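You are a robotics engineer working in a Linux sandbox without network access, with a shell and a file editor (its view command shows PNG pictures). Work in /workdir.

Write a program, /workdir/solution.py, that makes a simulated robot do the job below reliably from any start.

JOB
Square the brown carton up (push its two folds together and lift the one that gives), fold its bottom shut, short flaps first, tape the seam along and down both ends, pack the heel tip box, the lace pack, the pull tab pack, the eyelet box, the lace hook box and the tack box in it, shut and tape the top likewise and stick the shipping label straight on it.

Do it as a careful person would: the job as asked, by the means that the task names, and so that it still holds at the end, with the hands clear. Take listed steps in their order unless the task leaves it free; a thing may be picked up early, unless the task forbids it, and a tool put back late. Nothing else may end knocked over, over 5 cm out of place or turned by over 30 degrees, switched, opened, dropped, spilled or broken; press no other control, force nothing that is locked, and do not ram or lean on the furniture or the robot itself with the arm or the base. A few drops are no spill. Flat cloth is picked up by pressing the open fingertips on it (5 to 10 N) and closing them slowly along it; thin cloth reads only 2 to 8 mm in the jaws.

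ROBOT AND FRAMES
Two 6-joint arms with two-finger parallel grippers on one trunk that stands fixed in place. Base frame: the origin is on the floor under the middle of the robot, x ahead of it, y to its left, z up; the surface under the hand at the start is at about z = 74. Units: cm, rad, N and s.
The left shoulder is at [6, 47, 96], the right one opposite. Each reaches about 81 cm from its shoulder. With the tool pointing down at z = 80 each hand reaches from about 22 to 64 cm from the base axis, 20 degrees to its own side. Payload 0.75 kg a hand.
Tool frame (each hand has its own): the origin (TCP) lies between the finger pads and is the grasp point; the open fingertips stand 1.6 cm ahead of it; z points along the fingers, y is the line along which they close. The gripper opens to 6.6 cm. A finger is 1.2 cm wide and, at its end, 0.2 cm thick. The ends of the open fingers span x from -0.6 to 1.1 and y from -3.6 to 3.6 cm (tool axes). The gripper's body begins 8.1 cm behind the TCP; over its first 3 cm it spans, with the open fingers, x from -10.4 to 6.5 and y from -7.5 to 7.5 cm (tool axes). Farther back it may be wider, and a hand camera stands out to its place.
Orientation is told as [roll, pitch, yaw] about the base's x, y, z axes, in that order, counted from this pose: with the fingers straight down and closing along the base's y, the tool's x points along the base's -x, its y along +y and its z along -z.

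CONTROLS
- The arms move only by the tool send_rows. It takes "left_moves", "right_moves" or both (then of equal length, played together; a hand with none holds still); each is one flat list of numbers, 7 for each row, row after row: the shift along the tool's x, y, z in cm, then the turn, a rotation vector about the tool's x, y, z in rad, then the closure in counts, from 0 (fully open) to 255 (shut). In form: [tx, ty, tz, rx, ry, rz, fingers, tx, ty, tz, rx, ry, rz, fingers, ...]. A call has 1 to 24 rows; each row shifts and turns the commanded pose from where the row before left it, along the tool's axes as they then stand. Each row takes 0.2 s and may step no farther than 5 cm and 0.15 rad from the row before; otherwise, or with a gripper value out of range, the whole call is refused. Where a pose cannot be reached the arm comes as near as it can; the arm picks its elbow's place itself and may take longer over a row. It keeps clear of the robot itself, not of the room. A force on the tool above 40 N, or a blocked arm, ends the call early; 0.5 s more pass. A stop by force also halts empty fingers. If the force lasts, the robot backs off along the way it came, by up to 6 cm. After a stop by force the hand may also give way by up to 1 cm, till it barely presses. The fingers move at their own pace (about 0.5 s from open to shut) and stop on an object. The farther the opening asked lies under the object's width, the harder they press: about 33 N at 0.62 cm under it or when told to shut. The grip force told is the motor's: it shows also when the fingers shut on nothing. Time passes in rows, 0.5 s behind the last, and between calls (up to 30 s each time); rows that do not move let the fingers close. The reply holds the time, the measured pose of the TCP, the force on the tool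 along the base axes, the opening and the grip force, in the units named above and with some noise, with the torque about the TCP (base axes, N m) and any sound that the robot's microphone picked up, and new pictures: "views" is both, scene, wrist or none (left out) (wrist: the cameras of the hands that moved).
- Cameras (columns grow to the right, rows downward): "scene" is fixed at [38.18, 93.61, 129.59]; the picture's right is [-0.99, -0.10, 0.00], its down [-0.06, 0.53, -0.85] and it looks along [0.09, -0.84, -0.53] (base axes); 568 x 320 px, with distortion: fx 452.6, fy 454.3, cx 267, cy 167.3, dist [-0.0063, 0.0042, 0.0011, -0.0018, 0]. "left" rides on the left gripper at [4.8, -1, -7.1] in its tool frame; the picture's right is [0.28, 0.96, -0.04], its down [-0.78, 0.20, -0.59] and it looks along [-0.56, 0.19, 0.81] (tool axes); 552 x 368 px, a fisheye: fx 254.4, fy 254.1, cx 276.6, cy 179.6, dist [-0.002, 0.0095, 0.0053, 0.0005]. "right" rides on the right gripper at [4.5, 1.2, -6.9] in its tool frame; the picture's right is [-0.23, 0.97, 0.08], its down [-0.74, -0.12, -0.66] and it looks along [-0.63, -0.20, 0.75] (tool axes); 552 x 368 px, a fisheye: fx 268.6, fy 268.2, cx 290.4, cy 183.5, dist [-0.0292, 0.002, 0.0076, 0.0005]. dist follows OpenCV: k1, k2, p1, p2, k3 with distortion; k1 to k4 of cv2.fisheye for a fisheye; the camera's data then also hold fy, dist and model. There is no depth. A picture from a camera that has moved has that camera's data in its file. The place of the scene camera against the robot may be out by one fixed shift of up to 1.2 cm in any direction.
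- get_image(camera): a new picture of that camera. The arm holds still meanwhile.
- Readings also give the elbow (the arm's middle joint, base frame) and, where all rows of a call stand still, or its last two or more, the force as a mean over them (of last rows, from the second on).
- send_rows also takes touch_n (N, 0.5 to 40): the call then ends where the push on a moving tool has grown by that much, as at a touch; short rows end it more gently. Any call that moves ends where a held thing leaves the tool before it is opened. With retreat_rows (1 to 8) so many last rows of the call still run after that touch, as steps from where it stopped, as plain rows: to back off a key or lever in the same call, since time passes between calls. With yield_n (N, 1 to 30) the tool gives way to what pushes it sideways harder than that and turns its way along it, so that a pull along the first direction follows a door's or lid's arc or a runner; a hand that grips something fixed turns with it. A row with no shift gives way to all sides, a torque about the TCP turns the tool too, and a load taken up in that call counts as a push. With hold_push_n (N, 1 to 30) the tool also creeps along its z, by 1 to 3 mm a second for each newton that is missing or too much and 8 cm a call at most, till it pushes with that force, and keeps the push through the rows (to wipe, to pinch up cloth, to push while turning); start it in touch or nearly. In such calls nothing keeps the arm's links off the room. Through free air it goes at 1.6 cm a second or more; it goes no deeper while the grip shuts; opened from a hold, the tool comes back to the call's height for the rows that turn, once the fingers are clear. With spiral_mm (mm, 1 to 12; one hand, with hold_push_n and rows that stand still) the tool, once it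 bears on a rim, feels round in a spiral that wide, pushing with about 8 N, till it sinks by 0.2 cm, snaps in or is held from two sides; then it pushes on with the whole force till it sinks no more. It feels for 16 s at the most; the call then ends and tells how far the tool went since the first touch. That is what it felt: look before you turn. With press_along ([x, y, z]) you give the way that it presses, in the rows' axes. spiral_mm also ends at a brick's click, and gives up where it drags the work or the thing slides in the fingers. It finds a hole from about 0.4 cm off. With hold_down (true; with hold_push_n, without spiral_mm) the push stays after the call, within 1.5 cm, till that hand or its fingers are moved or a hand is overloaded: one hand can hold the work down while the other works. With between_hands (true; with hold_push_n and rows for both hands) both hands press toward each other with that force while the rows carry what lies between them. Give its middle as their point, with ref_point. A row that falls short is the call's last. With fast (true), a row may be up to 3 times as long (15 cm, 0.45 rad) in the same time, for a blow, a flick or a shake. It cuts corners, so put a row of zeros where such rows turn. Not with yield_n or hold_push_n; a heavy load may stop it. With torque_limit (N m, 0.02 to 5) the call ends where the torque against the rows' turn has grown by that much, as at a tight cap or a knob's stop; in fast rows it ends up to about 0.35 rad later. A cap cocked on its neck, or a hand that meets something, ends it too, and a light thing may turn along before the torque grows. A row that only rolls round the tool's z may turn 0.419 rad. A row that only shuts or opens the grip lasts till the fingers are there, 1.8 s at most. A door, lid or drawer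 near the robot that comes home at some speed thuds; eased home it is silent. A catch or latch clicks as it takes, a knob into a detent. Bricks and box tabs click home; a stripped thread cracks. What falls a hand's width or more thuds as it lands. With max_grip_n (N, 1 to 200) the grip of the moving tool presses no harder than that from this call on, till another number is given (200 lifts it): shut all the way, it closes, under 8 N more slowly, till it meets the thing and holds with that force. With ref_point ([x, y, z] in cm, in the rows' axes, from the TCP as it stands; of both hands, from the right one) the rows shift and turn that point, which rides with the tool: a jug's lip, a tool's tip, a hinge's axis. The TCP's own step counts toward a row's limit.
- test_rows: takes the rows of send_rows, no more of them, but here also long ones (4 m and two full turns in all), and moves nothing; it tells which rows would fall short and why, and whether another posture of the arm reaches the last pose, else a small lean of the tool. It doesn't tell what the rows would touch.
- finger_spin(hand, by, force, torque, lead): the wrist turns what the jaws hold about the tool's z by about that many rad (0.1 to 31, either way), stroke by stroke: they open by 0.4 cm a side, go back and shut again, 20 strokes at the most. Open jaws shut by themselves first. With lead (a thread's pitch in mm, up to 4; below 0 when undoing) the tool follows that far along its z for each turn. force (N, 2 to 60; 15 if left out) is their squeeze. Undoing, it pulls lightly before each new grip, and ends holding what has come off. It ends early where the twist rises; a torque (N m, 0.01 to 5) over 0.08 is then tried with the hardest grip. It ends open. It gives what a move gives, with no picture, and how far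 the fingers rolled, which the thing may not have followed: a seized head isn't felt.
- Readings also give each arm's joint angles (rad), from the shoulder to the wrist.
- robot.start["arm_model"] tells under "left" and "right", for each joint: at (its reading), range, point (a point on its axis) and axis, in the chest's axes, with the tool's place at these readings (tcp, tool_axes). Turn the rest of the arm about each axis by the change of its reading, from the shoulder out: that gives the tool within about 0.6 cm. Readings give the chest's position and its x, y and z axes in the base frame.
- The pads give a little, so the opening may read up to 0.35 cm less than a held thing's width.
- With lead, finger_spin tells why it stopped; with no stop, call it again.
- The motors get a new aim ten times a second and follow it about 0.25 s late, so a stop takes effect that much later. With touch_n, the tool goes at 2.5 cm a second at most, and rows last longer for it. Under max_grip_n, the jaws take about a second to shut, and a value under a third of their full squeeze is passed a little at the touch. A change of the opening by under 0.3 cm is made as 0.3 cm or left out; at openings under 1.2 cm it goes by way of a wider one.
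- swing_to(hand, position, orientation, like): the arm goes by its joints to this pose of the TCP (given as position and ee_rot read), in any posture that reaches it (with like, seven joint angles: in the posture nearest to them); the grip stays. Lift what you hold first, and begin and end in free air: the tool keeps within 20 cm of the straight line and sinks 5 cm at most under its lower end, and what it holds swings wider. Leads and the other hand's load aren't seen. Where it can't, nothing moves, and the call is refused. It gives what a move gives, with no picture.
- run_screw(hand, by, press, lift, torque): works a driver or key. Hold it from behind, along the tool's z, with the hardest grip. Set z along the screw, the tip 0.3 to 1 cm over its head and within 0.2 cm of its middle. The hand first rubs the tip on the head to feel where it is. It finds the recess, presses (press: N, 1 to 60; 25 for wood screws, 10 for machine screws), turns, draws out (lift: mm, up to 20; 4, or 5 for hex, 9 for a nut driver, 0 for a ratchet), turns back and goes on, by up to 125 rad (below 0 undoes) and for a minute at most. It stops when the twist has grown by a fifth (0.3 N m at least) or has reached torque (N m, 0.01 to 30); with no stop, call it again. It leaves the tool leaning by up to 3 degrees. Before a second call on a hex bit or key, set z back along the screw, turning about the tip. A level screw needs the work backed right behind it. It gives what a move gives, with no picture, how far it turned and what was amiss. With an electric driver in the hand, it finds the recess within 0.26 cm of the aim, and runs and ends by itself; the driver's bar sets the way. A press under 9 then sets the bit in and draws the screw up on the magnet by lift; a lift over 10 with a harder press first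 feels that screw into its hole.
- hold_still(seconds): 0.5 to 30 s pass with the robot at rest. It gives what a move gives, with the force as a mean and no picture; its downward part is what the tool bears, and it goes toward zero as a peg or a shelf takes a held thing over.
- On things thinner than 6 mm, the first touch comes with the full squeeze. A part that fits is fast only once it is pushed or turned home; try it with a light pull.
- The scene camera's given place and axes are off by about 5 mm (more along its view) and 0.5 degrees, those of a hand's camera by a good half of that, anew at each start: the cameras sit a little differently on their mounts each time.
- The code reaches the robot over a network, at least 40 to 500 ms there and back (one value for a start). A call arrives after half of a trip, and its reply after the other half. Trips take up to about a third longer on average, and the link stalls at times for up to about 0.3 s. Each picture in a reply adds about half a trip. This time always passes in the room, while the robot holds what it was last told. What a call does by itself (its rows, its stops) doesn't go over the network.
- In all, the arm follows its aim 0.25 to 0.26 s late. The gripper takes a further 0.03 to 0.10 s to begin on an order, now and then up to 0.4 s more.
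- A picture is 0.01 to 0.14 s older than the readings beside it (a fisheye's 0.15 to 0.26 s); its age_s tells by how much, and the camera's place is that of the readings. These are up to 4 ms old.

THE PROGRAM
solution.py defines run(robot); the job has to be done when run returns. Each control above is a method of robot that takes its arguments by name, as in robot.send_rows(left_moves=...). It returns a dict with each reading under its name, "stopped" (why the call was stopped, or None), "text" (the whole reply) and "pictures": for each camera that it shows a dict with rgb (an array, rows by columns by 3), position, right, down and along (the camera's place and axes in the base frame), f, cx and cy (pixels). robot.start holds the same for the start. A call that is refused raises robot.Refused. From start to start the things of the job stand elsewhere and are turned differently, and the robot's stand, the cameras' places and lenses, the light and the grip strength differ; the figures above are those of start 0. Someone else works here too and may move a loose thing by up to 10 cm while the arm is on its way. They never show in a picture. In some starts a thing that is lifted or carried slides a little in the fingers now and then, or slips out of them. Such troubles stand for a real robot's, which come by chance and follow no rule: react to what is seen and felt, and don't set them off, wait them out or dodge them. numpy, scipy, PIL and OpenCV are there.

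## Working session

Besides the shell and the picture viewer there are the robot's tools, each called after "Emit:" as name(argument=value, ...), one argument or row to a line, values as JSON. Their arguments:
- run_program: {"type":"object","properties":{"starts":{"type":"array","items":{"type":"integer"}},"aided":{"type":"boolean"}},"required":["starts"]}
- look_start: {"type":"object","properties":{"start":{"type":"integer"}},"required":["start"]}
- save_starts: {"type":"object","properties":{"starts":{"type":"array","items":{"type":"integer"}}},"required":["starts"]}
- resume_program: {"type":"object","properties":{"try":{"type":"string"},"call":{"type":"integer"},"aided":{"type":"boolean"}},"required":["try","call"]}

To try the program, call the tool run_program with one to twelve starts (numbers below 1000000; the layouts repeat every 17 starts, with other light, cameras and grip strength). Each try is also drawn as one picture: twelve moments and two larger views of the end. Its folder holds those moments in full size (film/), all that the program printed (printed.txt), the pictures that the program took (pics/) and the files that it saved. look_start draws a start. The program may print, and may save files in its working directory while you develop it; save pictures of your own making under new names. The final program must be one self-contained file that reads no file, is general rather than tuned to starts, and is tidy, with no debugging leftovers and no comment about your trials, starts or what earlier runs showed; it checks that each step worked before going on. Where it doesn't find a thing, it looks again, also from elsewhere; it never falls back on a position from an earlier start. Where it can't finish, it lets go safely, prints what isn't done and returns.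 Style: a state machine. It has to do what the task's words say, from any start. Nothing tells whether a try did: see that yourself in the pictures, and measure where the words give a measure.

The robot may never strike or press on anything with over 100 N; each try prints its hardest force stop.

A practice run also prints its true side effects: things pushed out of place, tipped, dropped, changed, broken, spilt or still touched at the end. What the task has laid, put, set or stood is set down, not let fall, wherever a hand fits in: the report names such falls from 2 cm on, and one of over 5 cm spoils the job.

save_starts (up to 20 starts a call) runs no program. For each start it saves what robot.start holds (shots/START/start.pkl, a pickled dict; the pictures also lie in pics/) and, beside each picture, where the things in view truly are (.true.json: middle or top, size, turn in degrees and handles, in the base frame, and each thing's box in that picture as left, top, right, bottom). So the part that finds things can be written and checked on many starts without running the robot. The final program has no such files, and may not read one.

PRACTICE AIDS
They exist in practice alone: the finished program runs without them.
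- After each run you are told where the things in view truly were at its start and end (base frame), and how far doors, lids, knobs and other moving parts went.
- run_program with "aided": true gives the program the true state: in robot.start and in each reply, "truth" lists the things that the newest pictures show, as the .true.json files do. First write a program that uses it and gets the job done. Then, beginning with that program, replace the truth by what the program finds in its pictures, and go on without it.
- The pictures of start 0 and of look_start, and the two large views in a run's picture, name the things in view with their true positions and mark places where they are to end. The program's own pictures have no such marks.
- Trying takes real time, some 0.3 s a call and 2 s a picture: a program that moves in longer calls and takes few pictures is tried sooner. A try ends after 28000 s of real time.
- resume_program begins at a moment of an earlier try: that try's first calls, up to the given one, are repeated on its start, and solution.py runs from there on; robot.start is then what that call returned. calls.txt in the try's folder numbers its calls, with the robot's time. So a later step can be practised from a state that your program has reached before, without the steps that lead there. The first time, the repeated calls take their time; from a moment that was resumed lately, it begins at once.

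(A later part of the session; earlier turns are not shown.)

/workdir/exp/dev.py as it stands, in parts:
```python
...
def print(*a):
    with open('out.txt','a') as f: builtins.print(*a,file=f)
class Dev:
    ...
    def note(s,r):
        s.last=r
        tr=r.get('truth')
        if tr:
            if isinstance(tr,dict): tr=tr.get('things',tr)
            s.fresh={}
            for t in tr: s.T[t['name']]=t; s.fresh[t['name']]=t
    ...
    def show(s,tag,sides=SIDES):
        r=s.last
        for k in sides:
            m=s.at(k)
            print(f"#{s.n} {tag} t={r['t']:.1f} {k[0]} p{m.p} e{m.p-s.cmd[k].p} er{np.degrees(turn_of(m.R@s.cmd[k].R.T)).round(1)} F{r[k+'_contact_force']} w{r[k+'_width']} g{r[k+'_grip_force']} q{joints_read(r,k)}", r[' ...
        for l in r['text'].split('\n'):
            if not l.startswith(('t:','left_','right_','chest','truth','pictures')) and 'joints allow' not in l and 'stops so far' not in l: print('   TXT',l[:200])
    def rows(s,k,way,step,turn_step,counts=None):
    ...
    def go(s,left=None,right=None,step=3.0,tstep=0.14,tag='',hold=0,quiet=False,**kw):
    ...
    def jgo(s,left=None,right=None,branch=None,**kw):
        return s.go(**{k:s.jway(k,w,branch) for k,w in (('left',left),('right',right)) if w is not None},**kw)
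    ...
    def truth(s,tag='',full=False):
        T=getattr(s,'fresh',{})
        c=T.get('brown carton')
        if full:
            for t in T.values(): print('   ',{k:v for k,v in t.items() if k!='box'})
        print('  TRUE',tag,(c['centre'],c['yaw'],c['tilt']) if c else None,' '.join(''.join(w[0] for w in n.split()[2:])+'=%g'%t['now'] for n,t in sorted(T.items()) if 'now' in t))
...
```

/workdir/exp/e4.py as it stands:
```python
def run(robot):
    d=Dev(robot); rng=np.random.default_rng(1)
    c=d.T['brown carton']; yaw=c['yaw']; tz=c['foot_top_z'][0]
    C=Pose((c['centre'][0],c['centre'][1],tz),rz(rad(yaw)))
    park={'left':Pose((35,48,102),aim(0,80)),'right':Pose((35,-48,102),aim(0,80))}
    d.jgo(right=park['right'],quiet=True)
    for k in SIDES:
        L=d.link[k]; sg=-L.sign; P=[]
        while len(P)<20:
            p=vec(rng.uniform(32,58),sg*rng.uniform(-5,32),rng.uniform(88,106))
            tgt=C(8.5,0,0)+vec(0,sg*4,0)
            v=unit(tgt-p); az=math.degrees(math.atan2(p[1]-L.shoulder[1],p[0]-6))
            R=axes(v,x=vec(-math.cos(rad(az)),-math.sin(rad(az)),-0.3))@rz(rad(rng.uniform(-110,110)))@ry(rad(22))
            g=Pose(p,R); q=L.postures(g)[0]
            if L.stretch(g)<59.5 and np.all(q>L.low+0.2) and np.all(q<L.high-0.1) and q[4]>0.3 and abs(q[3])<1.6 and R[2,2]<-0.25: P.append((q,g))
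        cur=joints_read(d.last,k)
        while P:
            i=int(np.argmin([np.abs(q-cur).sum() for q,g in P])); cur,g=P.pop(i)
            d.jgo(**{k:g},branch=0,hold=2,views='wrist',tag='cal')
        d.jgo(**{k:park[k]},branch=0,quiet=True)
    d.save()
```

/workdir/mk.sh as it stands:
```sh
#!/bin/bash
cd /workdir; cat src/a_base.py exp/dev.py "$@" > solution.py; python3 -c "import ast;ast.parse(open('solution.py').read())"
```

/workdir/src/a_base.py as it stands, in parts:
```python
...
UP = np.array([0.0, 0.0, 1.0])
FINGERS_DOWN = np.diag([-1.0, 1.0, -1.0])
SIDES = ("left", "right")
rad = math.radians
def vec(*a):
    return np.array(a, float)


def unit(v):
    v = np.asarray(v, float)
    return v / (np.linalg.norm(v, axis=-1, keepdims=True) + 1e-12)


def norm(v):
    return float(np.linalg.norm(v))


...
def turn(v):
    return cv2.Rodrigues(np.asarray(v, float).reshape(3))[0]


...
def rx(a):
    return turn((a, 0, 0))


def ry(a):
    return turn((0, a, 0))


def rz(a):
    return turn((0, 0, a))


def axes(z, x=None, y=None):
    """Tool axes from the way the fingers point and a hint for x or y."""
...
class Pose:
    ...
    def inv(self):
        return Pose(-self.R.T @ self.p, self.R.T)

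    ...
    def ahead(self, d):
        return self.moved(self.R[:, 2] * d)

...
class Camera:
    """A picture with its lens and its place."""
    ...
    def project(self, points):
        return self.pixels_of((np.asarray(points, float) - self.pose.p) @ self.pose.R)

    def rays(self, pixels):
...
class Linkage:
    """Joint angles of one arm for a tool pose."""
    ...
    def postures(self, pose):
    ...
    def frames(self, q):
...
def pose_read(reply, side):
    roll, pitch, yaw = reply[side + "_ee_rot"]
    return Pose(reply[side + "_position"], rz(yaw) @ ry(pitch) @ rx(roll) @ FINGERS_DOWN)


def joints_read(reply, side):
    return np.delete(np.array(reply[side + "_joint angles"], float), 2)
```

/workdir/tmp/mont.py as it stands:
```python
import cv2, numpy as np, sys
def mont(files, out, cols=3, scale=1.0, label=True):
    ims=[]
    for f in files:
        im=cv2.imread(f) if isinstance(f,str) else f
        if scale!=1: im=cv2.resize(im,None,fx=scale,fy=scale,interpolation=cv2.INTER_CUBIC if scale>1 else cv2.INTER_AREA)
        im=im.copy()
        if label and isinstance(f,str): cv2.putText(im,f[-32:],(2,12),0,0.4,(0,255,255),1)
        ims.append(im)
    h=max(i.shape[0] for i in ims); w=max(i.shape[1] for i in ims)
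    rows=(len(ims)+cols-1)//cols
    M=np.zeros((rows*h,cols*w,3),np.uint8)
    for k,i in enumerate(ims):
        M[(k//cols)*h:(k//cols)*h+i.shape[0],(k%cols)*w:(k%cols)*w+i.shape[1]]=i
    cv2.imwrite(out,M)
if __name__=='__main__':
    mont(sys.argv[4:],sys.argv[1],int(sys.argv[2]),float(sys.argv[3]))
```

```bash
cd /workdir; cat > tmp/cal.py <<'E'
import sys,pickle,json; sys.path.insert(0,'/workdir/src'); sys.path.insert(0,'/workdir/tmp')
from a_base import *
from mont import mont
from scipy.ndimage import map_coordinates
from scipy.optimize import least_squares
np.set_printoptions(suppress=True,precision=2,linewidth=200)
def flat_segments():
    S=[]
    zl=lambda x: 0.75+0.6*(x+12)/17
    for s in (-1,1):
        S+=[((5.3,13.7*s,1.35),(28.7,13.7*s,1.35),(0,-s)),((28.7,5.3*s,1.35),(28.7,13.7*s,1.35),(-1,0)),((-11.7,13.7*s,0.35),(4,13.7*s,0.35),(0,-s)),((-11.7,5.3*s,0.6),(-11.7,13.3*s,0.6),(1,0))]
    S+=[((29,-5,1.3),(29,5,1.3),(-1,0)),((-12,-5,0.6),(-12,5,0.6),(1,0))]
    P=[];D=[];I=[]
    for a,b,i in S:
        a=vec(*a);b=vec(*b);n=int(norm(b-a)/0.7)
        for t in (np.arange(n)+.5)/n: P.append(a+t*(b-a));D.append(unit(b-a));I.append((*i,0))
    return np.array(P),np.array(D),np.array(I,float)
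def fit(cam,C,T,draw=False):
    P,D,I=flat_segments(); P=C(P);D=D@C.R.T;I=I@C.R.T
    im=cv2.GaussianBlur(cam.rgb.astype(np.float32),(0,0),0.8)
    ch=im[...,0]-im[...,1]
    dark=cv2.dilate((im.max(2)<0.45*np.percentile(im.max(2),75)).astype(np.uint8),np.ones((7,7)))
    base=cam.pose; x=np.zeros(6)
    def put(x): cam.pose=Pose(base.p+x[:3],turn(x[3:])@base.R)
    for r in (35,25,15,8,5,3,3):
        put(x); uv=cam.project(P); t=unit(cam.project(P+0.1*D)-uv); n=np.c_[-t[:,1],t[:,0]]
        n*=np.sign(((cam.project(P+0.1*I)-uv)*n).sum(1))[:,None]
        s=np.arange(-r-1,r+1.1,0.5); q=uv[:,None]+n[:,None]*s[None,:,None]
        pr=map_coordinates(ch,[q[...,1],q[...,0]],order=1,mode='nearest'); dk=map_coordinates(dark,[q[...,1],q[...,0]],order=0,cval=1)
        g=np.gradient(pr,axis=1)*(1-dk)*(np.roll(pr,-5,1)>3)*(np.roll(pr,5,1)<-3) if r>4 else np.gradient(pr,axis=1)*(1-dk)
        j=np.clip(g.argmax(1),1,len(s)-2); a=np.arange(len(j)); ok=g[a,j]>2
        off=s[j]+0.5*np.clip(0.5*(g[a,j-1]-g[a,j+1])/(g[a,j-1]-2*g[a,j]+g[a,j+1]-1e-9),-1,1)
        tgt=uv+n*off[:,None]
        def res(x):
            put(x); return np.r_[((cam.project(P[ok])-tgt[ok])*n[ok]).sum(1),x[:3]*0.3,x[3:]*5]
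        o=least_squares(res,x,loss='cauchy',f_scale=max(0.7,r/5)); x=o.x
    put(x); cov=np.linalg.inv(o.jac.T@o.jac)
    v=cam.rgb[...,::-1].copy()
    for u in cam.project(P)[ok]: cv2.circle(v,(int(round(u[0])),int(round(u[1]))),1,(0,0,255),-1)
    cam.pose=base
    for u in cam.project(P): cv2.circle(v,(int(u[0]),int(u[1])),1,(255,0,0),-1)
    return x,cov,ok.sum(),np.median(np.abs(o.fun)),v
if __name__=='__main__':
    out={};V=[]
    for s in (0,3,12):
        log=pickle.load(open(f'/workdir/runs/006_start{s}/log.pkl','rb'))
        T={t['name']:t for l in log for t in (l[3].get('truth') or [])}
        a=np.array(T['brown carton back wall']['pivot']);b=np.array(T['brown carton left wall']['centre']); c=T['brown carton']
        C=Pose((*c['centre'][:2],c['foot_top_z'][0]),rz(math.atan2(*(a-b)[1::-1])))
        for n,tag,cmd,r in log:
            for k,p in (r.get('pictures') or {}).items():
                cam=Camera(p); x,cov,m,e,v=fit(cam,C,T); V.append(v)
                tool=pose_read(r,k); tcp=cam.pose.p+x[:3]+turn(x[3:])@(tool.p-cam.pose.p)
                out.setdefault((s,k),[]).append(dict(x=x,cov=cov,n=m,e=e,q=joints_read(r,k),tool=(tool.p,tool.R),cam=(cam.pose.p,cam.pose.R),cmd=cmd[k],F=r[k+'_contact_force'],M=r[k+'_ft_torque']))
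                if s==0 and n%2: print(s,k[0],n,m,round(e,2),'tcp',tcp-tool.p,'rot(tool)',np.degrees(tool.R.T@x[3:]).round(1),'sd',np.sqrt(np.trace(cov[:3,:3])).round(2),'q',joints_read(r,k))
    pickle.dump(out,open('/workdir/tmp/cal.pkl','wb'))
    mont(V[2:40:7],'/workdir/tmp/a.png',3,0.9)
E
python3 tmp/cal.py
```

```text
0 l 3 157 0.17 tcp [-1.88 -0.83 -1.99] rot(tool) [-5.7 -2.5  4. ] sd 0.26 q [-0.06  0.12  2.17  1.14  1.4   0.23]
0 l 5 136 0.21 tcp [-0.42 -0.23 -1.66] rot(tool) [-5.3  1.6  4.6] sd 0.27 q [ 0.29  0.32  1.71  0.67  1.33 -0.51]
0 l 7 138 0.2 tcp [ 0.54 -0.93 -0.92] rot(tool) [0.2 4.3 5.3] sd 0.45 q [ 0.38  0.34  1.4   0.3   1.28 -1.88]
0 l 9 142 0.3 tcp [-0.19 -0.84 -0.93] rot(tool) [-1.5  3.8  6.8] sd 0.2 q [ 0.3   0.17  2.04  0.67  0.85 -1.58]
0 l 11 173 0.15 tcp [ 0.51 -1.03 -0.05] rot(tool) [-3.3  2.5  6.7] sd 0.26 q [ 0.58 -0.14  1.98  0.09  0.96 -1.14]
0 l 13 114 0.16 tcp [ 0.03 -1.7   0.16] rot(tool) [-5.   1.3  5.1] sd 0.27 q [ 1.07  0.4   1.57 -0.54  1.09 -0.81]
0 l 15 110 0.14 tcp [-0.67 -0.2  -1.34] rot(tool) [-1.5 -2.6  7.3] sd 0.24 q [0.7  0.18 1.98 0.66 0.69 0.66]
0 l 17 96 0.22 tcp [-0.49 -0.3  -1.58] rot(tool) [-3.  -4.4  3. ] sd 0.2 q [0.61 0.89 0.79 0.52 1.68 0.86]
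0 l 19 152 0.16 tcp [-0.44 -0.57 -1.85] rot(tool) [-5.6 -1.1  1.7] sd 0.53 q [0.2  0.67 1.01 0.71 1.93 0.1 ]
0 l 21 114 0.2 tcp [ 0.12 -1.07 -0.5 ] rot(tool) [-5.9 -0.3  1.7] sd 0.34 q [ 0.93  0.91  0.55 -0.15  1.92 -0.25]
0 r 23 118 0.12 tcp [-0.04  0.08 -0.18] rot(tool) [ 2.2  1.4 -1. ] sd 0.51 q [ 0.18 -0.08  1.88  0.5   1.34 -1.01]
0 r 25 103 0.16 tcp [-0.16  0.47 -0.42] rot(tool) [ 2.2  1.3 -1. ] sd 0.29 q [ 0.4   0.43  1.57  0.56  1.24 -0.99]
0 r 27 104 0.18 tcp [-0.3   0.96  0.03] rot(tool) [ 1.8 -1.9 -1.8] sd 0.25 q [0.92 0.42 1.53 0.03 1.04 0.35]
0 r 29 108 0.16 tcp [-0.35  1.21  0.28] rot(tool) [ 2.4  1.6 -1.5] sd 0.31 q [ 1.08  0.59  1.19 -0.49  1.32 -1.2 ]
0 r 31 106 0.2 tcp [-0.39  0.82 -0.17] rot(tool) [ 1.9 -2.4 -0. ] sd 0.38 q [ 1.15  0.92  0.62 -0.32  1.84  0.36]
0 r 33 124 0.12 tcp [-1.    0.57 -0.52] rot(tool) [ 3.5 -1.9 -0.6] sd 0.53 q [ 0.25  0.64  1.15  0.72  1.78 -0.11]
0 r 35 154 0.17 tcp [-0.38  0.83 -0.54] rot(tool) [ 2.3 -2.5  0.3] sd 0.34 q [0.02 0.36 1.47 0.93 1.77 0.51]
0 r 37 140 0.16 tcp [-0.59  0.21 -0.58] rot(tool) [ 2.5  1.6 -1.4] sd 0.29 q [ 0.07  0.17  2.14  0.94  1.2  -1.05]
0 r 39 127 0.13 tcp [-0.24 -0.07 -0.24] rot(tool) [-0.7  1.7 -2.2] sd 0.44 q [ 0.22  0.1   2.02  0.81  0.81 -2.57]
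0 r 41 125 0.17 tcp [-0.1   0.75 -0.03] rot(tool) [-0.2  2.7 -1.2] sd 0.39 q [ 0.44  0.52  1.1   0.32  1.4  -2.06]
```

View /workdir/tmp/a.png

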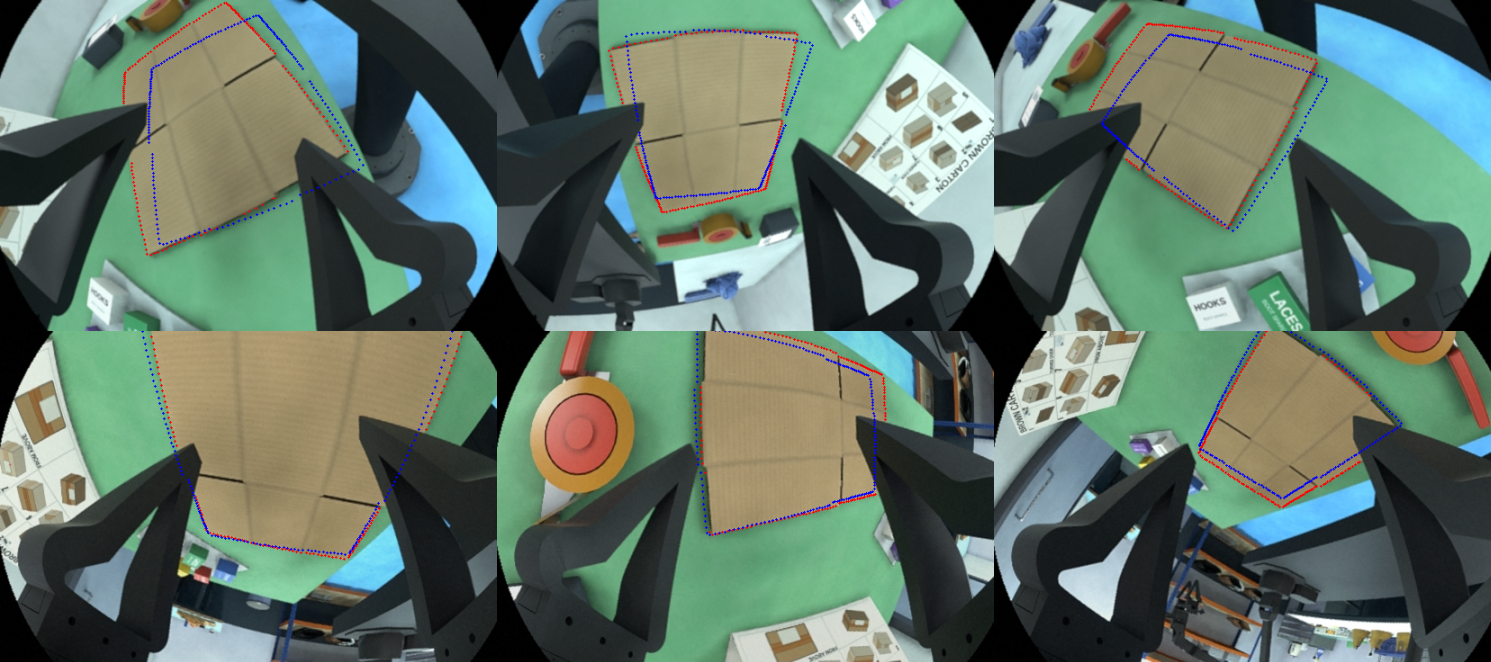

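```bash
cd /workdir; cat > tmp/cal2.py <<'E'
from cal import *
D=pickle.load(open('/workdir/tmp/cal.pkl','rb'))
def jac(L,q):
    s=L.sign; e,w,T=L.frames(q); a=rz(s*q[0]); f=a@ry(q[1]+q[2])
    ax=np.array([s*UP,a[:,1],a[:,1],s*f[:,2],(f@rz(s*q[3]))[:,1],s*T.R[:,2]]); pt=np.array([L.shoulder,L.shoulder,e,w,w,w])
    ms=[(1,0.8,L.shoulder+(e-L.shoulder)*0.68),(2,0.5,e+(w-e)*0.35),(3,0.41,e+(w-e)*0.84),(4,0.115,w+T.R[:,2]*4.7),(5,0.42+0.17,T(-2.4,0,-9.5))]
    tau=np.zeros(6)
    for j0,m,p in ms:
        for j in range(j0+1): tau[j]+=ax[j]@np.cross(p-pt[j],(0,0,-9.81*m))/100
    return ax,pt,tau,T
if __name__=='__main__':
  for (s,k),V in D.items():
    L=Linkage(k,(6,47 if k=='left' else -47,96)); V=[v for v in V if v['e']<0.4 and v['n']>80]
    for name in ('off','off+mount','off+mount+flex','off+mount+flex+lash','off+mount+flex+base','off+mount+flex+scale'):
        A=[];b=[];AA=[];bb=[]
        for v in V:
            ax,pt,tau,T=jac(L,v['q']); cp=v['cam'][0]
            J=np.vstack([np.cross(ax,cp-pt).T,ax.T]); cols=[J]; sg=[0.1]*6
            if 'mount' in name: cols.append(np.kron(np.eye(2),T.R)); sg+=[0.3]*3+[0.006]*3
            if 'flex' in name: cols.append(J*tau); sg+=[1,.01,.01,.05,.05,.3]
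            if 'lash' in name: cols.append(J*np.tanh(tau/0.02)); sg+=[.03]*6
            if 'scale' in name: cols.append(J*v['q']); sg+=[.03]*6
            if 'base' in name: cols.append(np.block([[np.eye(3),np.cross(np.eye(3),cp-L.shoulder).T],[np.zeros((3,3)),np.eye(3)]])); sg+=[1]*3+[.03]*3
            M=np.hstack(cols); W=np.linalg.cholesky(np.linalg.inv(v['cov'])).T
            A.append(W@M); b.append(W@v['x']); AA.append(M); bb.append(v['x'])
        x=np.linalg.lstsq(np.vstack(A+[np.diag(1/np.array(sg))]),np.r_[np.concatenate(b),np.zeros(len(sg))],rcond=None)[0]
        r=np.array([y-M@x for M,y in zip(AA,bb)]); chi=np.sqrt(np.mean((np.vstack(A)@x-np.concatenate(b))**2))
        print(s,k[0],len(V),'%-22s'%name,'chi %.1f pos %.2f rot %.2f'%(chi,np.sqrt((r[:,:3]**2).sum(1).mean()),np.degrees(np.sqrt((r[:,3:]**2).sum(1).mean()))),np.degrees(x[:6]).round(1),x[6:9],np.degrees(x[12:]).round(2) if name.endswith(('flex','lash')) else '')
E
python3 tmp/cal2.py
```

```text
0 l 20 off                    chi 5.6 pos 0.78 rot 1.36 [ 2.5  1.1 -1.  -4.9 -1.6 -0.6] [] 
0 l 20 off+mount              chi 2.6 pos 0.58 rot 0.90 [ 2.3  0.7 -0.5 -4.7 -1.7 -1.6] [-0.15  0.32  0.18] 
0 l 20 off+mount+flex         chi 2.1 pos 0.46 rot 0.66 [ 2.1 -0.7  0.5 -4.3 -1.8 -1.8] [-0.33  0.39  0.6 ] [-0.    0.07 -0.07  1.22  0.56  0.31]
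0 l 20 off+mount+flex+lash    chi 2.0 pos 0.47 rot 0.68 [ 2.1 -0.7  0.5 -4.3 -1.8 -1.8] [-0.35  0.38  0.6 ] [ 0.    0.06 -0.08  1.63  0.51 -2.8  -0.   -0.06  0.05 -0.13 -0.    0.18]
0 l 20 off+mount+flex+base    chi 1.6 pos 0.42 rot 0.51 [ 1.4  0.1 -0.  -4.4 -1.7 -2.4] [-0.32  0.44  0.61] 
0 l 20 off+mount+flex+scale   chi 1.8 pos 0.42 rot 0.61 [ 1.9 -2.4  0.8 -4.4 -2.1 -1.7] [-0.38  0.36  0.78] 
0 r 20 off                    chi 2.4 pos 0.52 rot 0.73 [ 1.3  0.1  0.1 -2.1 -1.5  0.4] [] 
0 r 20 off+mount              chi 2.1 pos 0.56 rot 0.76 [ 1.3  0.5 -0.3 -2.1 -1.4  0.6] [ 0.04  0.13 -0.15] 
0 r 20 off+mount+flex         chi 1.6 pos 0.44 rot 0.59 [ 1.2 -0.8  0.2 -2.1 -1.4  0.5] [-0.04  0.06  0.17] [-0.    0.07  0.01  0.58  0.64  0.72]
0 r 20 off+mount+flex+lash    chi 1.6 pos 0.43 rot 0.58 [ 1.3 -0.8  0.3 -2.1 -1.4  0.6] [-0.03  0.07  0.19] [ 0.    0.08 -0.02  0.19  0.58  0.19 -0.   -0.07  0.03  0.12  0.03  0.03]
0 r 20 off+mount+flex+base    chi 1.0 pos 0.31 rot 0.41 [ 0.9 -0.1 -0.1 -2.1 -1.4  0.3] [0.06 0.02 0.17] 
0 r 20 off+mount+flex+scale   chi 1.5 pos 0.43 rot 0.59 [ 1.1 -0.7  0.4 -2.1 -1.3  0.6] [-0.06  0.09  0.25] 
3 l 11 off                    chi 18.2 pos 6.39 rot 9.55 [-0.  -0.6  0.9  0.1  0.2 -0.4] [] 
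3 l 11 off+mount              chi 17.2 pos 6.27 rot 9.32 [ 0.   0.2  0.1 -0.5  0.4 -0.1] [ 0.52  0.38 -0.22] 
3 l 11 off+mount+flex         chi 10.7 pos 5.51 rot 7.06 [-1.1  3.8 40.3  1.   1.7 -0.4] [ 0.96 -0.73 -1.5 ] [  0.    -0.04 -12.25  -1.29  -1.05   2.49]
3 l 11 off+mount+flex+lash    chi 10.5 pos 5.53 rot 7.01 [-0.9  3.9 36.   0.7  1.6 -0.3] [ 0.95 -0.68 -1.69] [  0.    -0.08 -11.98  -1.45  -2.51 -11.8    0.     0.35   3.24  -0.13   0.22   0.83]
3 l 11 off+mount+flex+base    chi 10.3 pos 5.48 rot 6.96 [ 0.6  4.5 40.8  0.7  1.   1.3] [ 0.76 -1.18 -0.63] 
3 l 11 off+mount+flex+scale   chi 9.7 pos 5.57 rot 5.83 [-0.8 17.  42.5  0.7  1.9 -0.2] [ 0.76 -0.97 -1.35] 
3 r 20 off                    chi 3.1 pos 0.51 rot 0.68 [-1.2 -0.5  0.5  3.   0.3 -4.2] [] 
3 r 20 off+mount              chi 1.7 pos 0.47 rot 0.62 [-1.2 -0.5  0.4  2.9  0.3 -3.8] [0.18 0.26 0.08] 
3 r 20 off+mount+flex         chi 1.6 pos 0.45 rot 0.58 [-1.2 -0.3  0.7  2.9  0.3 -3.8] [ 0.19  0.28 -0.01] [-0.    0.01 -0.12 -0.21 -0.01 -0.33]
3 r 20 off+mount+flex+lash    chi 1.5 pos 0.45 rot 0.57 [-1.2 -0.3  0.7  2.9  0.3 -3.8] [ 0.18  0.29 -0.  ] [ 0.    0.01 -0.15 -0.42  0.07 -2.29 -0.   -0.03  0.06  0.07 -0.    0.16]
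3 r 20 off+mount+flex+base    chi 1.0 pos 0.33 rot 0.45 [-0.7 -0.5  0.8  3.   0.2 -3.5] [ 0.3   0.16 -0.06] 
3 r 20 off+mount+flex+scale   chi 1.5 pos 0.42 rot 0.55 [-1.  -0.7  0.5  2.9  0.5 -3.8] [ 0.21  0.27 -0.1 ] 
12 l 20 off                    chi 3.8 pos 0.81 rot 0.78 [ 0.   0.3 -0.1  1.1 -1.1  0.7] [] 
12 l 20 off+mount              chi 2.2 pos 0.65 rot 0.74 [-0.  -0.2  0.3  1.1 -1.1  1.2] [-0.39 -0.14  0.16] 
12 l 20 off+mount+flex         chi 1.9 pos 0.58 rot 0.63 [-0.  -0.9  0.4  1.  -1.3  1.1] [-0.44 -0.16  0.26] [ 0.    0.06  0.09 -0.1   0.03  1.41]
12 l 20 off+mount+flex+lash    chi 1.9 pos 0.57 rot 0.62 [-0.  -0.9  0.4  1.  -1.3  1.1] [-0.44 -0.15  0.28] [-0.    0.06  0.1  -0.16  0.18  2.23  0.   -0.08  0.03  0.07 -0.03 -0.06]
12 l 20 off+mount+flex+base    chi 1.4 pos 0.46 rot 0.43 [-0.1  0.1  0.3  1.2 -1.2  1.2] [-0.47  0.02  0.37] 
12 l 20 off+mount+flex+scale   chi 1.8 pos 0.51 rot 0.58 [-0.3 -0.7  1.5  1.1 -1.1  0.9] [-0.6  -0.18  0.5 ] 
12 r 20 off                    chi 6.0 pos 0.58 rot 0.83 [-0.6 -0.6  0.7  2.  -1.   1.2] [] 
12 r 20 off+mount              chi 1.6 pos 0.37 rot 0.52 [-0.5  0.1  0.1  1.8 -0.5  1.6] [-0.15  0.09 -0.4 ] 
12 r 20 off+mount+flex         chi 1.4 pos 0.35 rot 0.53 [-0.5 -0.4  0.5  1.8 -0.6  1.7] [-0.24  0.07 -0.33] [ 0.    0.04 -0.08  0.18  0.19  2.28]
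12 r 20 off+mount+flex+lash    chi 1.3 pos 0.35 rot 0.54 [-0.5 -0.4  0.5  1.8 -0.6  1.6] [-0.25  0.07 -0.33] [-0.    0.04 -0.07  0.09 -0.    4.08  0.   -0.04  0.04  0.03  0.03 -0.12]
12 r 20 off+mount+flex+base    chi 1.1 pos 0.30 rot 0.46 [-0.4 -0.6  0.6  1.9 -0.6  1.8] [-0.21 -0.   -0.29] 
12 r 20 off+mount+flex+scale   chi 1.2 pos 0.34 rot 0.53 [-0.4 -0.1  0.5  1.8 -0.4  1.7] [-0.15  0.1  -0.51] 
```

```bash
cd /workdir; cat > tmp/dims.py <<'E'
import json,numpy as np,collections
np.set_printoptions(suppress=True,precision=3)
A=collections.defaultdict(list)
for s in range(17):
    T={}
    for c in ['scene','right','left']:
        for t in json.load(open(f'/workdir/shots/{s}/pics/000_{c}.true.json'))['things']: T[t['name']]=t
    for n in ('red tape gun','label feeder','spares board'):
        if n in T: print(s,{k:v for k,v in T[n].items() if k not in('box','tilt')})
    if s>8: print(s,[(T[n]['centre'],T[n].get('yaw'),T[n].get('axis')) for n in ('brown carton left wall','shipping label') if n in T], np.array([t['centre'][:2] for n,t in T.items() if n.endswith(('box','pack'))]).mean(0))
    if 'brown carton' not in T or 'brown carton back wall' not in T: continue
    c=T['brown carton']; o=np.array(c['centre']); x=np.array(T['brown carton back wall']['pivot'])-o; x[2]=0; x/=np.linalg.norm(x); R=np.array([x,[-x[1],x[0],0],[0,0,1]])
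    A['t'].append([c['foot_top_z'][1]-c['foot_top_z'][0]]); A['size'].append(c['size'])
    for n,t in T.items():
        if 'pivot' in t:
            A[n[13:]].append(np.r_[R@(np.array(t['pivot'])-o),R@(np.array(t['centre'])-o)])
for k,v in sorted(A.items()): print(k,len(v),np.mean(v,0))
E
python3 tmp/dims.py
```

```text
1 {'name': 'spares board', 'centre': [32.5, 44.2, 75.0], 'size': [20.7, 24.5, 0.6], 'yaw': 30.0, 'foot_top_z': [74.8, 75.3]}
7 {'name': 'spares board', 'centre': [44.9, 32.3, 73.7], 'size': [21.5, 24.1, 0.6], 'yaw': 138.0, 'foot_top_z': [73.4, 74.0]}
9 [([50.1, 7.4, 75.8], None, [-0.91, 0.41, 0.0]), ([63.6, -45.3, 82.4], -127.0, None)] [58.967 33.4  ]
10 {'name': 'spares board', 'centre': [38.4, 28.5, 74.7], 'size': [21.5, 24.3, 0.6], 'yaw': -174.0, 'foot_top_z': [74.4, 75.0]}
10 [([42.3, 2.5, 75.2], None, [-0.98, -0.21, 0.0]), ([76.2, -33.3, 81.9], -100.0, None)] [38.117 28.6  ]
11 [([35.4, 10.3, 73.9], None, [-0.86, -0.51, 0.0]), ([73.4, -31.1, 80.6], -56.0, None)] [41.833 40.483]
12 {'name': 'spares board', 'centre': [42.8, 33.2, 74.9], 'size': [21.6, 24.7, 0.6], 'yaw': 93.0, 'foot_top_z': [74.6, 75.2]}
12 [([47.3, 4.4, 75.5], None, [-1.0, 0.06, 0.0]), ([68.3, -42.4, 82.1], -87.0, None)] [42.55  32.517]
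13 {'name': 'spares board', 'centre': [59.0, 25.8, 74.1], 'size': [21.7, 24.9, 0.6], 'yaw': -164.0, 'foot_top_z': [73.8, 74.4]}
13 [([44.6, -2.1, 74.7], None, [-0.99, -0.13, 0.0]), ([70.2, -44.2, 81.3], -103.0, None)] [59.617 25.75 ]
14 [([49.3, 11.0, 75.8], None, [-1.0, 0.09, 0.0]), ([74.9, -35.8, 82.5], -98.0, None)] [68.05 38.95]
15 {'name': 'spares board', 'centre': [39.4, 37.7, 75.2], 'size': [21.6, 24.7, 0.6], 'yaw': 94.0, 'foot_top_z': [74.9, 75.4]}
15 [([45.6, 13.8, 75.7], None, [-1.0, 0.05, 0.0]), ([72.8, -21.8, 82.4], -86.0, None)] [39.483 37.317]
16 {'name': 'spares board', 'centre': [40.3, 35.7, 73.7], 'size': [20.6, 25.1, 0.6], 'yaw': 28.0, 'foot_top_z': [73.4, 74.0]}
16 [([36.7, 1.9, 74.3], None, [-0.99, -0.15, 0.0]), ([73.3, -35.5, 80.9], -85.0, None)] [40.55 35.5 ]
back bottom flap 13 [16.972 -5.074  0.985 16.989 -9.391  0.985]
back top flap 6 [17.002  5.07   0.983 17.008  9.385  0.983]
back wall 13 [28.983  0.     0.785 16.99  -0.006  0.985]
front bottom flap 13 [ 0.008 -5.058  0.     0.003 -9.379  0.   ]
front top flap 6 [0.034 5.064 0.    0.024 9.39  0.   ]
left bottom flap 13 [-3.507 -4.672  0.685 -3.508 -8.982  0.685]
left top flap 3 [-3.555  4.668  0.667 -3.529  8.973  0.667]
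left wall 13 [ 4.994  0.012  0.823 -3.515 -0.003  0.685]
right bottom flap 6 [20.517 -4.705  0.3   20.494 -9.011  0.3  ]
right wall 1 [11.977  0.002  0.2   20.501  0.001  0.3  ]
size 13 [24.  10.1  0.4]
t 13 [0.354]
```

```bash
cd /workdir; cat > src/b_model.py <<'E'


class Boxes:
    """A thing made of boxes, each given as (pose, half sizes)."""
    CORNERS = np.array([[x, y, z] for x in (-1, 1) for y in (-1, 1) for z in (-1, 1)], float)

    def __init__(self, parts):
        self.parts = list(parts)
        self.p = np.array([a.p for a, _ in self.parts])
        self.R = np.array([a.R for a, _ in self.parts])
        self.half = np.array([h for _, h in self.parts], float)

    def place(self, index, local):
        return self.p[index] + np.einsum("nij,nj->ni", self.R[index], local)

    def corners(self):
        return self.p[:, None] + np.einsum("bij,bcj->bci", self.R, self.CORNERS * self.half[:, None])

    def depths(self, origin, rays):
        """How far each ray goes before it meets each box."""
        o = np.einsum("bij,bi->bj", self.R, origin - self.p)[:, None]
        d = rays @ self.R
        d[np.abs(d) < 1e-9] = 1e-9
        mid, wide = -o / d, self.half[:, None] / np.abs(d)
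        near, far = (mid - wide).max(2), (mid + wide).min(2)
        return np.where((near < far) & (far > 0), near, np.inf)

    def distance(self, points):
        """How far each point is from the nearest box (negative inside)."""
        d = np.abs((points[None] - self.p[:, None]) @ self.R) - self.half[:, None]
        return (np.linalg.norm(np.maximum(d, 0), axis=2) + np.minimum(d.max(2), 0)).min(0)

    def contour(self, cam, spacing):
        """Points of the visible contour edges: box, place in it, pixel, outward normal, depth of what lies behind."""
        eye = np.einsum("bij,bi->bj", self.R, cam.pose.p - self.p)
        rows = []
        for b, (e, h) in enumerate(zip(eye, self.half)):
            for k, i, j in ((0, 1, 2), (1, 2, 0), (2, 0, 1)):
                n = int(2 * h[k] / spacing)
                for si, sj in ((-1, -1), (-1, 1), (1, -1), (1, 1)):
                    if n and (si * e[i] > h[i]) != (sj * e[j] > h[j]):
                        row = np.zeros((n, 10))
                        row[:, i], row[:, j] = si * h[i], sj * h[j]
                        row[:, k] = ((np.arange(n) + 0.5) * 2 / n - 1) * h[k]
                        row[:, 3 + k], row[:, 6 + i], row[:, 6 + j], row[:, 9] = 0.02, si * 0.02, sj * 0.02, b
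                        rows.append(row)
        rows = np.vstack(rows)
        index, local = rows[:, 9].astype(int), rows[:, :3]
        points = self.place(index, local)
        uv = cam.project(points)
        normal = unit(cam.project(self.place(index, local + rows[:, 3:6])) - uv)[:, ::-1] * (1, -1)
        normal *= np.sign(((cam.project(self.place(index, local + rows[:, 6:9])) - uv) * normal).sum(1))[:, None]
        away = np.linalg.norm(points - cam.pose.p, axis=1)
        seen = self.depths(cam.pose.p, unit(points - cam.pose.p)).min(0) > away - 0.05
        seen &= (uv > 3).all(1) & (uv < (cam.w - 4, cam.h - 4)).all(1) & ((points - cam.pose.p) @ cam.pose.R[:, 2] > 0.3 * away)
        index, local, uv, normal = index[seen], local[seen], uv[seen], normal[seen]
        behind = self.depths(cam.pose.p, cam.rays(uv + 0.3 * normal)).min(0)
        behind = np.minimum(behind, self.depths(cam.pose.p, cam.rays(uv + 4 * normal)).min(0))
        return index, local, uv, normal, behind - away[seen]


CARD, LONG, SHORT, FLAP = 0.38, 24.0, 17.0, 8.63
RIM = (5.06, 4.68, 5.06, 4.68)
FRONT, RIGHT, BACK, LEFT = range(4)
BOTTOM, TOP = -1, 1
INSET = [0.3, 0.3]


def wall_frames(pose, corner=math.pi / 2):
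    """Frames in the middle of the front, right, back and left wall: x along it, y outward, z to the top."""
    a, b = vec(-LONG / 2, SHORT / 2, 0), vec(LONG / 2, SHORT / 2, 0)
    side = SHORT * vec(math.cos(corner), -math.sin(corner), 0)
    ring = [a, b, b + side, a + side, a]
    frames = []
    for p, q in zip(ring, ring[1:]):
        R = axes(UP, x=q - p)
        frames.append(pose * Pose((p + q) / 2 + R[:, 1] * CARD / 2, R))
    return frames


def flap_frame(wall, k, end, fold):
    """Frame on a flap's crease: x along it, y out of its outer face, z to its free edge."""
    return wall * Pose((0, 0, end * RIM[k]), (np.eye(3) if end == TOP else ry(math.pi)) @ rx(fold))


def carton_boxes(pose, corner=math.pi / 2, bottom=(0, 0, 0, 0), top=(0, 0, 0, 0)):
    """The four walls, the four bottom flaps and the four top flaps."""
    walls = wall_frames(pose, corner)
    wide = (LONG / 2, SHORT / 2) * 2
    parts = [(walls[k], (wide[k], CARD / 2, RIM[k])) for k in range(4)]
    for end, folds in ((BOTTOM, bottom), (TOP, top)):
        parts += [(flap_frame(walls[k], k, end, folds[k]).ahead(FLAP / 2), (wide[k] - INSET[k % 2], CARD / 2, FLAP / 2))
                  for k in range(4)]
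    return Boxes(parts)


def lying(x, y, yaw, table):
    """Pose of the carton when it lies on its front wall; yaw tells the way to its right wall."""
    return Pose((x, y, table + CARD + SHORT / 2), rz(yaw) @ rx(-math.pi / 2))


def sample(image, pixels):
    pixels = np.asarray(pixels, np.float32)
    return cv2.remap(image, pixels[..., 0], pixels[..., 1], cv2.INTER_LINEAR, borderMode=cv2.BORDER_REPLICATE)
E
cat > tmp/lib.py <<'E'
import glob,sys,pickle,json,os,time
sys.path.insert(0,'/workdir/tmp')
from mont import mont
for f in sorted(glob.glob('/workdir/src/*.py')): exec(compile(open(f).read(),f,'exec'))
np.set_printoptions(suppress=True,precision=2,linewidth=200)
E
cat > tmp/cal3.py <<'E'
import lib
from lib import *
from cal2 import jac
def edges(cam,B,r):
    if not hasattr(cam,'ch'):
        im=cv2.GaussianBlur(cam.rgb.astype(np.float32),(0,0),0.6); cam.im=im
        cam.ch=np.log((im[...,0]+8)/(im[...,1]+8))
        cam.dark=cv2.dilate(cv2.morphologyEx((im.max(2)<0.45*np.percentile(im.max(2),75)).astype(np.float32),cv2.MORPH_OPEN,np.ones((7,7))),np.ones((7,7)))
    idx,loc,uv,n,beh=B.contour(cam,0.7); k=np.isinf(beh); idx,loc,uv,n=idx[k],loc[k],uv[k],n[k]
    s=np.arange(-r-3,r+3.1,0.5); q=uv[:,None]+n[:,None]*s[None,:,None]
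    pr=sample(cam.ch,q); g=-np.gradient(pr,axis=1)*(1-sample(cam.dark,q))
    if r>4: g*=(np.roll(pr,-5,1)<-0.03)*(np.roll(pr,5,1)>0.02)
    g[:,:5]=0;g[:,-5:]=0
    j=np.clip(g.argmax(1),5,len(s)-6); a=np.arange(len(j)); ok=g[a,j]>0.02
    w=np.maximum(0,-np.gradient(pr,axis=1))[a[:,None],j[:,None]+np.arange(-4,5)]**2; off=s[j]+0.5*(w*np.arange(-4,5)).sum(1)/(w.sum(1)+1e-9)
    return idx[ok],loc[ok],(uv+n*off[:,None])[ok],n[ok]
from scipy.optimize import least_squares
for s in (0,3,12):
    log=pickle.load(open(f'/workdir/runs/006_start{s}/log.pkl','rb'))
    T={t['name']:t for l in log for t in (l[3].get('truth') or [])}
    a=np.array(T['brown carton back wall']['pivot']);b=np.array(T['brown carton left wall']['centre']); c=T['brown carton']
    c0=vec(*c['centre'][:2],math.atan2(*(a-b)[1::-1]),c['foot_top_z'][0])
    V=[]
    for n,tag,cmd,r in log:
        for k,p in (r.get('pictures') or {}).items():
            cam=Camera(p); L=Linkage(k,(6,47 if k=='left' else -47,96)); q=joints_read(r,k); V.append([k,cam,L,q,L.frames(q)[2].inv()*cam.pose,jac(L,q)[2]])
    sg=np.r_[[2,2,.1,1],([.04,.015,.015,.06,.04,.06]+[.2]*3+[.005]*3)*2,[0.5,1e-9,.005,.005,.02,.02,.1],[.3,.3,.3]]
    x=np.zeros(len(sg))
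    def setup(x):
        lib.INSET[:]=0.3+x[35:37]; lib.FLAP=8.63+x[37]
        for k,cam,L,q,m,tau in V:
            o=x[4:16] if k=='left' else x[16:28]
            cam.pose=L.frames(q+o[:6]+x[29:35]*tau)[2]*Pose(m.p+o[6:9],turn(o[9:])@m.R)
        return carton_boxes(lying(*(c0+x[:4])),rad(2))
    for r in (45,30,15,6,3,3):
        B=setup(x); E=[edges(v[1],B,r) for v in V]; h0=B.half.copy()
        def res(x):
            B=setup(x); return np.concatenate([((v[1].project(B.place(i,l*B.half[i]/h0[i]))-t)*n).sum(1)+x[28] for v,(i,l,t,n) in zip(V,E)])
        r0=res(x); J=np.array([(res(x+e*sg*1e-2)-r0)/1e-2 for e in np.eye(len(x))]).T; d=np.zeros(len(x))
        for _ in range(8):
            sc=max(.5,r/5); w=1/(1+((r0+J@d)/sc)**2)/sc**2/4
            d=np.linalg.solve(J.T@(J*w[:,None])+np.eye(len(x)),-J.T@(w*r0)-x/sg)
        x=x+d*sg
    print(s,len(r0),'med',np.median(np.abs(res(x))).round(2),'carton',x[:4]*[1,1,57.3,1],'bias',x[28].round(2),'flex',np.degrees(x[29:35]),'dims',x[35:])
    for o in (x[4:16],x[16:28]): print('   ',np.degrees(o[:6]),o[6:9],np.degrees(o[9:]))
    print('    mount jitter',np.std([v[4].p for v in V if v[0]=='left'],0))
E
time python3 tmp/cal3.py
```

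```text
0 5869 med 0.19 carton [ 0.74  0.02 -0.11  0.13] bias 0.49 flex [ 0.   -0.02 -0.01 -0.12 -0.06  0.18] dims [ 0.08  0.09 -0.07]
    [ 1.68  0.71 -0.68 -4.68 -1.78 -2.26] [-0.1   0.3   0.39] [-0.4   0.04 -0.03]
    [ 0.77  0.48 -0.67 -2.18 -1.28  0.2 ] [ 0.06 -0.01  0.16] [ 0.01 -0.22  0.  ]
    mount jitter [0.02 0.02 0.02]
3 5682 med 0.16 carton [-0.1   0.11 -0.1   0.16] bias 0.58 flex [ 0.   -0.   -0.04 -0.4  -0.33  0.22] dims [ 0.09  0.06 -0.05]
    [-0.5   0.11  0.12  0.59  0.81 -0.21] [ 0.2  -0.21 -0.38] [-0.4   0.12  0.03]
    [-0.98 -0.09  0.14  2.9   0.54 -3.56] [ 0.29  0.11 -0.13] [-0.25 -0.25 -0.03]
    mount jitter [0.02 0.02 0.02]
12 6093 med 0.18 carton [ 0.38 -0.15 -0.27  0.1 ] bias 0.18 flex [ 0.   -0.    0.   -0.12 -0.2   0.76] dims [ 0.12  0.04 -0.06]
    [-0.21  0.38 -0.34  0.99 -1.08  0.72] [-0.27 -0.17  0.14] [0.01 0.15 0.02]
    [-0.83 -0.07  0.03  1.81 -0.56  1.58] [-0.15 -0.01 -0.17] [-0.13 -0.28  0.01]
    mount jitter [0.03 0.02 0.02]
real	0m8.544s
user	0m10.434s
sys	0m0.196s
```

```bash
cd /workdir; cat > tmp/servo.py <<'E'
from lib import *
from cal2 import jac
for s in (0,3,12):
    log=pickle.load(open(f'/workdir/runs/006_start{s}/log.pkl','rb'))
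    for k in SIDES:
        L=Linkage(k,(6,47 if k=='left' else -47,96)); prev=None; E=[];G=[];S=[];TQ=[]
        for n,tag,cmd,r in log:
            q=joints_read(r,k); near=lambda P: min(L.postures(P),key=lambda a:np.abs(a-q).sum())
            qc=near(Pose(*cmd[k])); qm=near(pose_read(r,k))
            if prev is not None and np.abs(qc-prev).max()>0.05 and r.get('pictures'):
                ax,pt,tau,T=jac(L,q); J=np.vstack([np.cross(ax,T.p-pt).T/100,ax.T])
                E.append(qm-qc);G.append(tau);S.append(np.clip((qc-prev)/0.03,-1,1));TQ.append(J.T@np.r_[r[k+'_contact_force'],r[k+'_ft_torque']])
            prev=qc
        E,G,S,TQ=map(np.array,(E,G,S,TQ)); o=[]
        for j in range(6):
            A=np.c_[np.ones(len(E)),G[:,j],S[:,j]]; x=np.linalg.lstsq(A,E[:,j],rcond=1e-6)[0]; sd=np.std(A@x-E[:,j])
            A=np.c_[np.ones(len(E)),G[:,j],E[:,j]]; y=np.linalg.lstsq(A,TQ[:,j],rcond=1e-6)[0]
            o.append([*(x*1000),sd*1000,y[2],y[1],np.std(A@y-TQ[:,j])])
        o=np.array(o).T
        if s==0 or k=='left': print(s,k); [print('  ',n,v) for n,v in zip(('const mrad','grav','fric','sd','kp','gterm','sd'),o)]
E
python3 tmp/servo.py
```

```text
0 left
   const mrad [  0.79  -2.53  -3.52 -11.62  -0.18   1.02]
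   grav [  0.     2.01   1.01 -14.26   6.2   31.22]
   fric [ -1.89 -16.67  -4.61  -2.07  -4.29  -2.45]
   sd [ 2.75  7.41 12.02  3.56  5.89  4.82]
   kp [ 16.59  18.39  63.75 -41.15 177.58   3.63]
   gterm [ 0.    0.51  2.7   0.23 -1.04 -0.07]
   sd [1.56 0.97 3.83 0.48 2.78 0.06]
0 right
   const mrad [ -4.83 -11.93 -16.24   6.78   4.    -9.72]
   grav [  0.     2.75   5.4  -23.79 -21.45  20.14]
   fric [ -2.2  -15.89  -5.48  -4.68  -6.89  -3.38]
   sd [ 3.84  7.83 10.01  8.22  5.46 10.31]
   kp [-46.86  11.02 134.24 -13.83 -49.16   0.97]
   gterm [ 0.    0.1   1.03  0.87  1.41 -0.11]
   sd [1.27 1.15 2.85 0.46 2.52 0.05]
3 left
   const mrad [  1.76  -2.27  -9.01 -12.83   1.88   5.95]
   grav [  0.     1.82   1.76 -20.73  -0.65 -38.07]
   fric [ -2.69 -14.5   -4.8   -4.17  -2.8   -1.72]
   sd [2.93 5.59 6.47 3.52 5.24 4.02]
   kp [ 27.35   4.65 184.21 -22.43  52.27   0.92]
   gterm [ 0.    0.23  2.13  0.13 -2.6  -0.12]
   sd [1.54 1.66 3.7  0.49 2.77 0.06]
12 left
   const mrad [ -0.29 -15.13  -7.11 -10.16   2.31   3.19]
   grav [  0.     3.57   1.29 -22.6   -1.9   25.79]
   fric [ -3.18 -16.79  -6.45  -4.19  -3.13  -2.55]
   sd [1.72 3.44 5.07 2.97 3.22 3.34]
   kp [107.77  42.4  349.72  16.97 -67.84   1.97]
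   gterm [ 0.   -0.22  2.25 -0.3   3.01  0.22]
   sd [1.71 1.52 2.17 0.67 2.36 0.05]
```

```bash
cd /workdir; cat > exp/e5.py <<'E'
def run(robot):
    d=Dev(robot); rng=np.random.default_rng(1)
    for k,y in (('left',40),('right',-40)):
        r=robot.swing_to(hand=k,position=[38,y,102],orientation=[0,0,0]); d.n+=1; d.note(r); d.cmd[k]=Pose((38,y,102),FINGERS_DOWN); d.show('swing',[k])
    out=[]
    cur={k:d.link[k].postures(d.cmd[k])[0] for k in SIDES}
    for i in range(90):
        a={}
        for k in SIDES:
            L=d.link[k]
            while True:
                q=cur[k]+rng.choice([-1,1],6)*rng.uniform(0.06,0.45,6)*[.7,.7,.8,1.2,1.2,2]
                if i%3==2: q=cur[k]+rng.uniform(-0.04,0.04,6)
                T=L.frames(q)[2]
                if 92<T.p[2]<115 and 30<T.p[0]<72 and -0.2<q[0]<0.5 and 0.3<q[4]<2 and abs(q[3])<1.8 and abs(q[5])<2.6 and 0.4<q[2]<2.4 and q[1]<1.1: break
            cur[k]=q; a[k]=T
        r=d.jgo(**a,branch=0,quiet=True); r2=d.go(left=[None]*3,right=[None]*3,quiet=True) if i%10==0 else None
        out.append((dict(cur),r,r2))
    pickle.dump(out,open('servo.pkl','wb'))
E
./mk.sh exp/e5.py
```

```text
(no output)
```

Emit:
run_program(
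  starts=[0],
  aided=true,
)

```text
start 0: the program ran to its end; ended at 163 s after 101 calls; force stops 0; side effects: none; picture: runs/007_start0/film.png
truly, at the start (base frame, cm): brown carton middle [41.6, 9.6, 74.2], turned -88.0 degrees; heel tip box middle [66.9, 41.7, 76.5], turned 143.0 degrees; brown carton inside top [37.1, 9.5, 82.9], turned -88.0 degrees; lace pack middle [59.4, 33.4, 75.9], turned 64.0 degrees; pull tab pack middle [72.6, 34.2, 75.8], turned 44.0 degrees; eyelet box middle [52.0, 36.4, 76.2], turned 74.0 degrees; lace hook box middle [63.9, 26.4, 76.2], turned 145.0 degrees; tack box middle [59.4, 44.3, 76.1], turned 78.0 degrees; shipping label middle [62.0, -42.8, 81.6], turned -89.0 degrees; brown carton back bottom flap middle [32.7, -7.7, 75.2], turned to 0.0 degrees (shut 90.0, open 0.0); brown carton front bottom flap middle [32.2, 9.3, 74.2], turned to 0.0 degrees (shut 90.0, open 0.0); brown carton left bottom flap middle [32.5, 12.8, 74.9], turned to 0.0 degrees (shut 90.0, open 0.0); brown carton back wall middle [42.1, -7.4, 75.2], turned to 178.0 degrees (shut 90.0, open 0.0); brown carton left wall middle [41.5, 13.1, 74.9], turned to 2.0 degrees (shut 90.0, open 0.0); brown carton back top flap middle [51.5, -7.1, 75.2], turned to 0.0 degrees (shut 90.0, open 0.0); brown carton front top flap middle [51.0, 9.9, 74.2], turned to 0.0 degrees (shut 90.0, open 0.0)
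truly, at the end (base frame, cm): brown carton middle [41.6, 9.6, 74.2], turned -88.0 degrees; heel tip box middle [66.9, 41.7, 76.5], turned 143.0 degrees; brown carton inside top [37.1, 9.5, 82.9], turned -88.0 degrees; lace pack middle [59.4, 33.4, 75.9], turned 64.0 degrees; pull tab pack middle [72.6, 34.2, 75.8], turned 44.0 degrees; eyelet box middle [52.0, 36.4, 76.2], turned 74.0 degrees; lace hook box middle [63.9, 26.4, 76.2], turned 145.0 degrees; tack box middle [59.4, 44.3, 76.1], turned 78.0 degrees; shipping label middle [62.0, -42.8, 81.6], turned -89.0 degrees; red tape gun middle [42.9, -31.7, 76.9], turned -4.0 degrees; brown carton right top flap middle [51.2, -10.6, 74.5], turned to -0.0 degrees (shut 90.0, open 0.0); brown carton back top flap middle [51.5, -7.1, 75.2], turned to 0.0 degrees (shut 90.0, open 0.0); brown carton back wall middle [42.1, -7.4, 75.2], turned to 178.0 degrees (shut 90.0, open 0.0); brown carton right bottom flap middle [33.2, -11.2, 74.5], turned to -0.0 degrees (shut 90.0, open 0.0); brown carton back bottom flap middle [32.7, -7.7, 75.2], turned to 0.0 degrees (shut 90.0, open 0.0); label feeder middle [64.6, -42.8, 77.8], turned -89.0 degrees
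truly, parts that move: brown carton back bottom flap turns from 90 (shut) to 0 (open) degrees: 0 at the start, 0 to 0 on the way, 0 at the end; brown carton front bottom flap turns from 90 (shut) to 0 (open) degrees: 0 at the start, 0 to 0 on the way, 0 at the end; brown carton left bottom flap turns from 90 (shut) to 0 (open) degrees: 0 at the start, 0 to 0 on the way, 0 at the end; brown carton back wall turns from 90 (shut) to 0 (open) degrees: 178 at the start, 178 to 178 on the way, 178 at the end; brown carton left wall turns from 90 (shut) to 0 (open) degrees: 2 at the start, 2 to 2 on the way, 2 at the end; brown carton back top flap turns from 90 (shut) to 0 (open) degrees: 0 at the start, 0 to 0 on the way, 0 at the end; brown carton front top flap turns from 90 (shut) to 0 (open) degrees: 0 at the start, 0 to 0 on the way, 0 at the end; brown carton left top flap turns from 90 (shut) to 0 (open) degrees: 0 at the start, 0 to 0 on the way, 0 at the end
```

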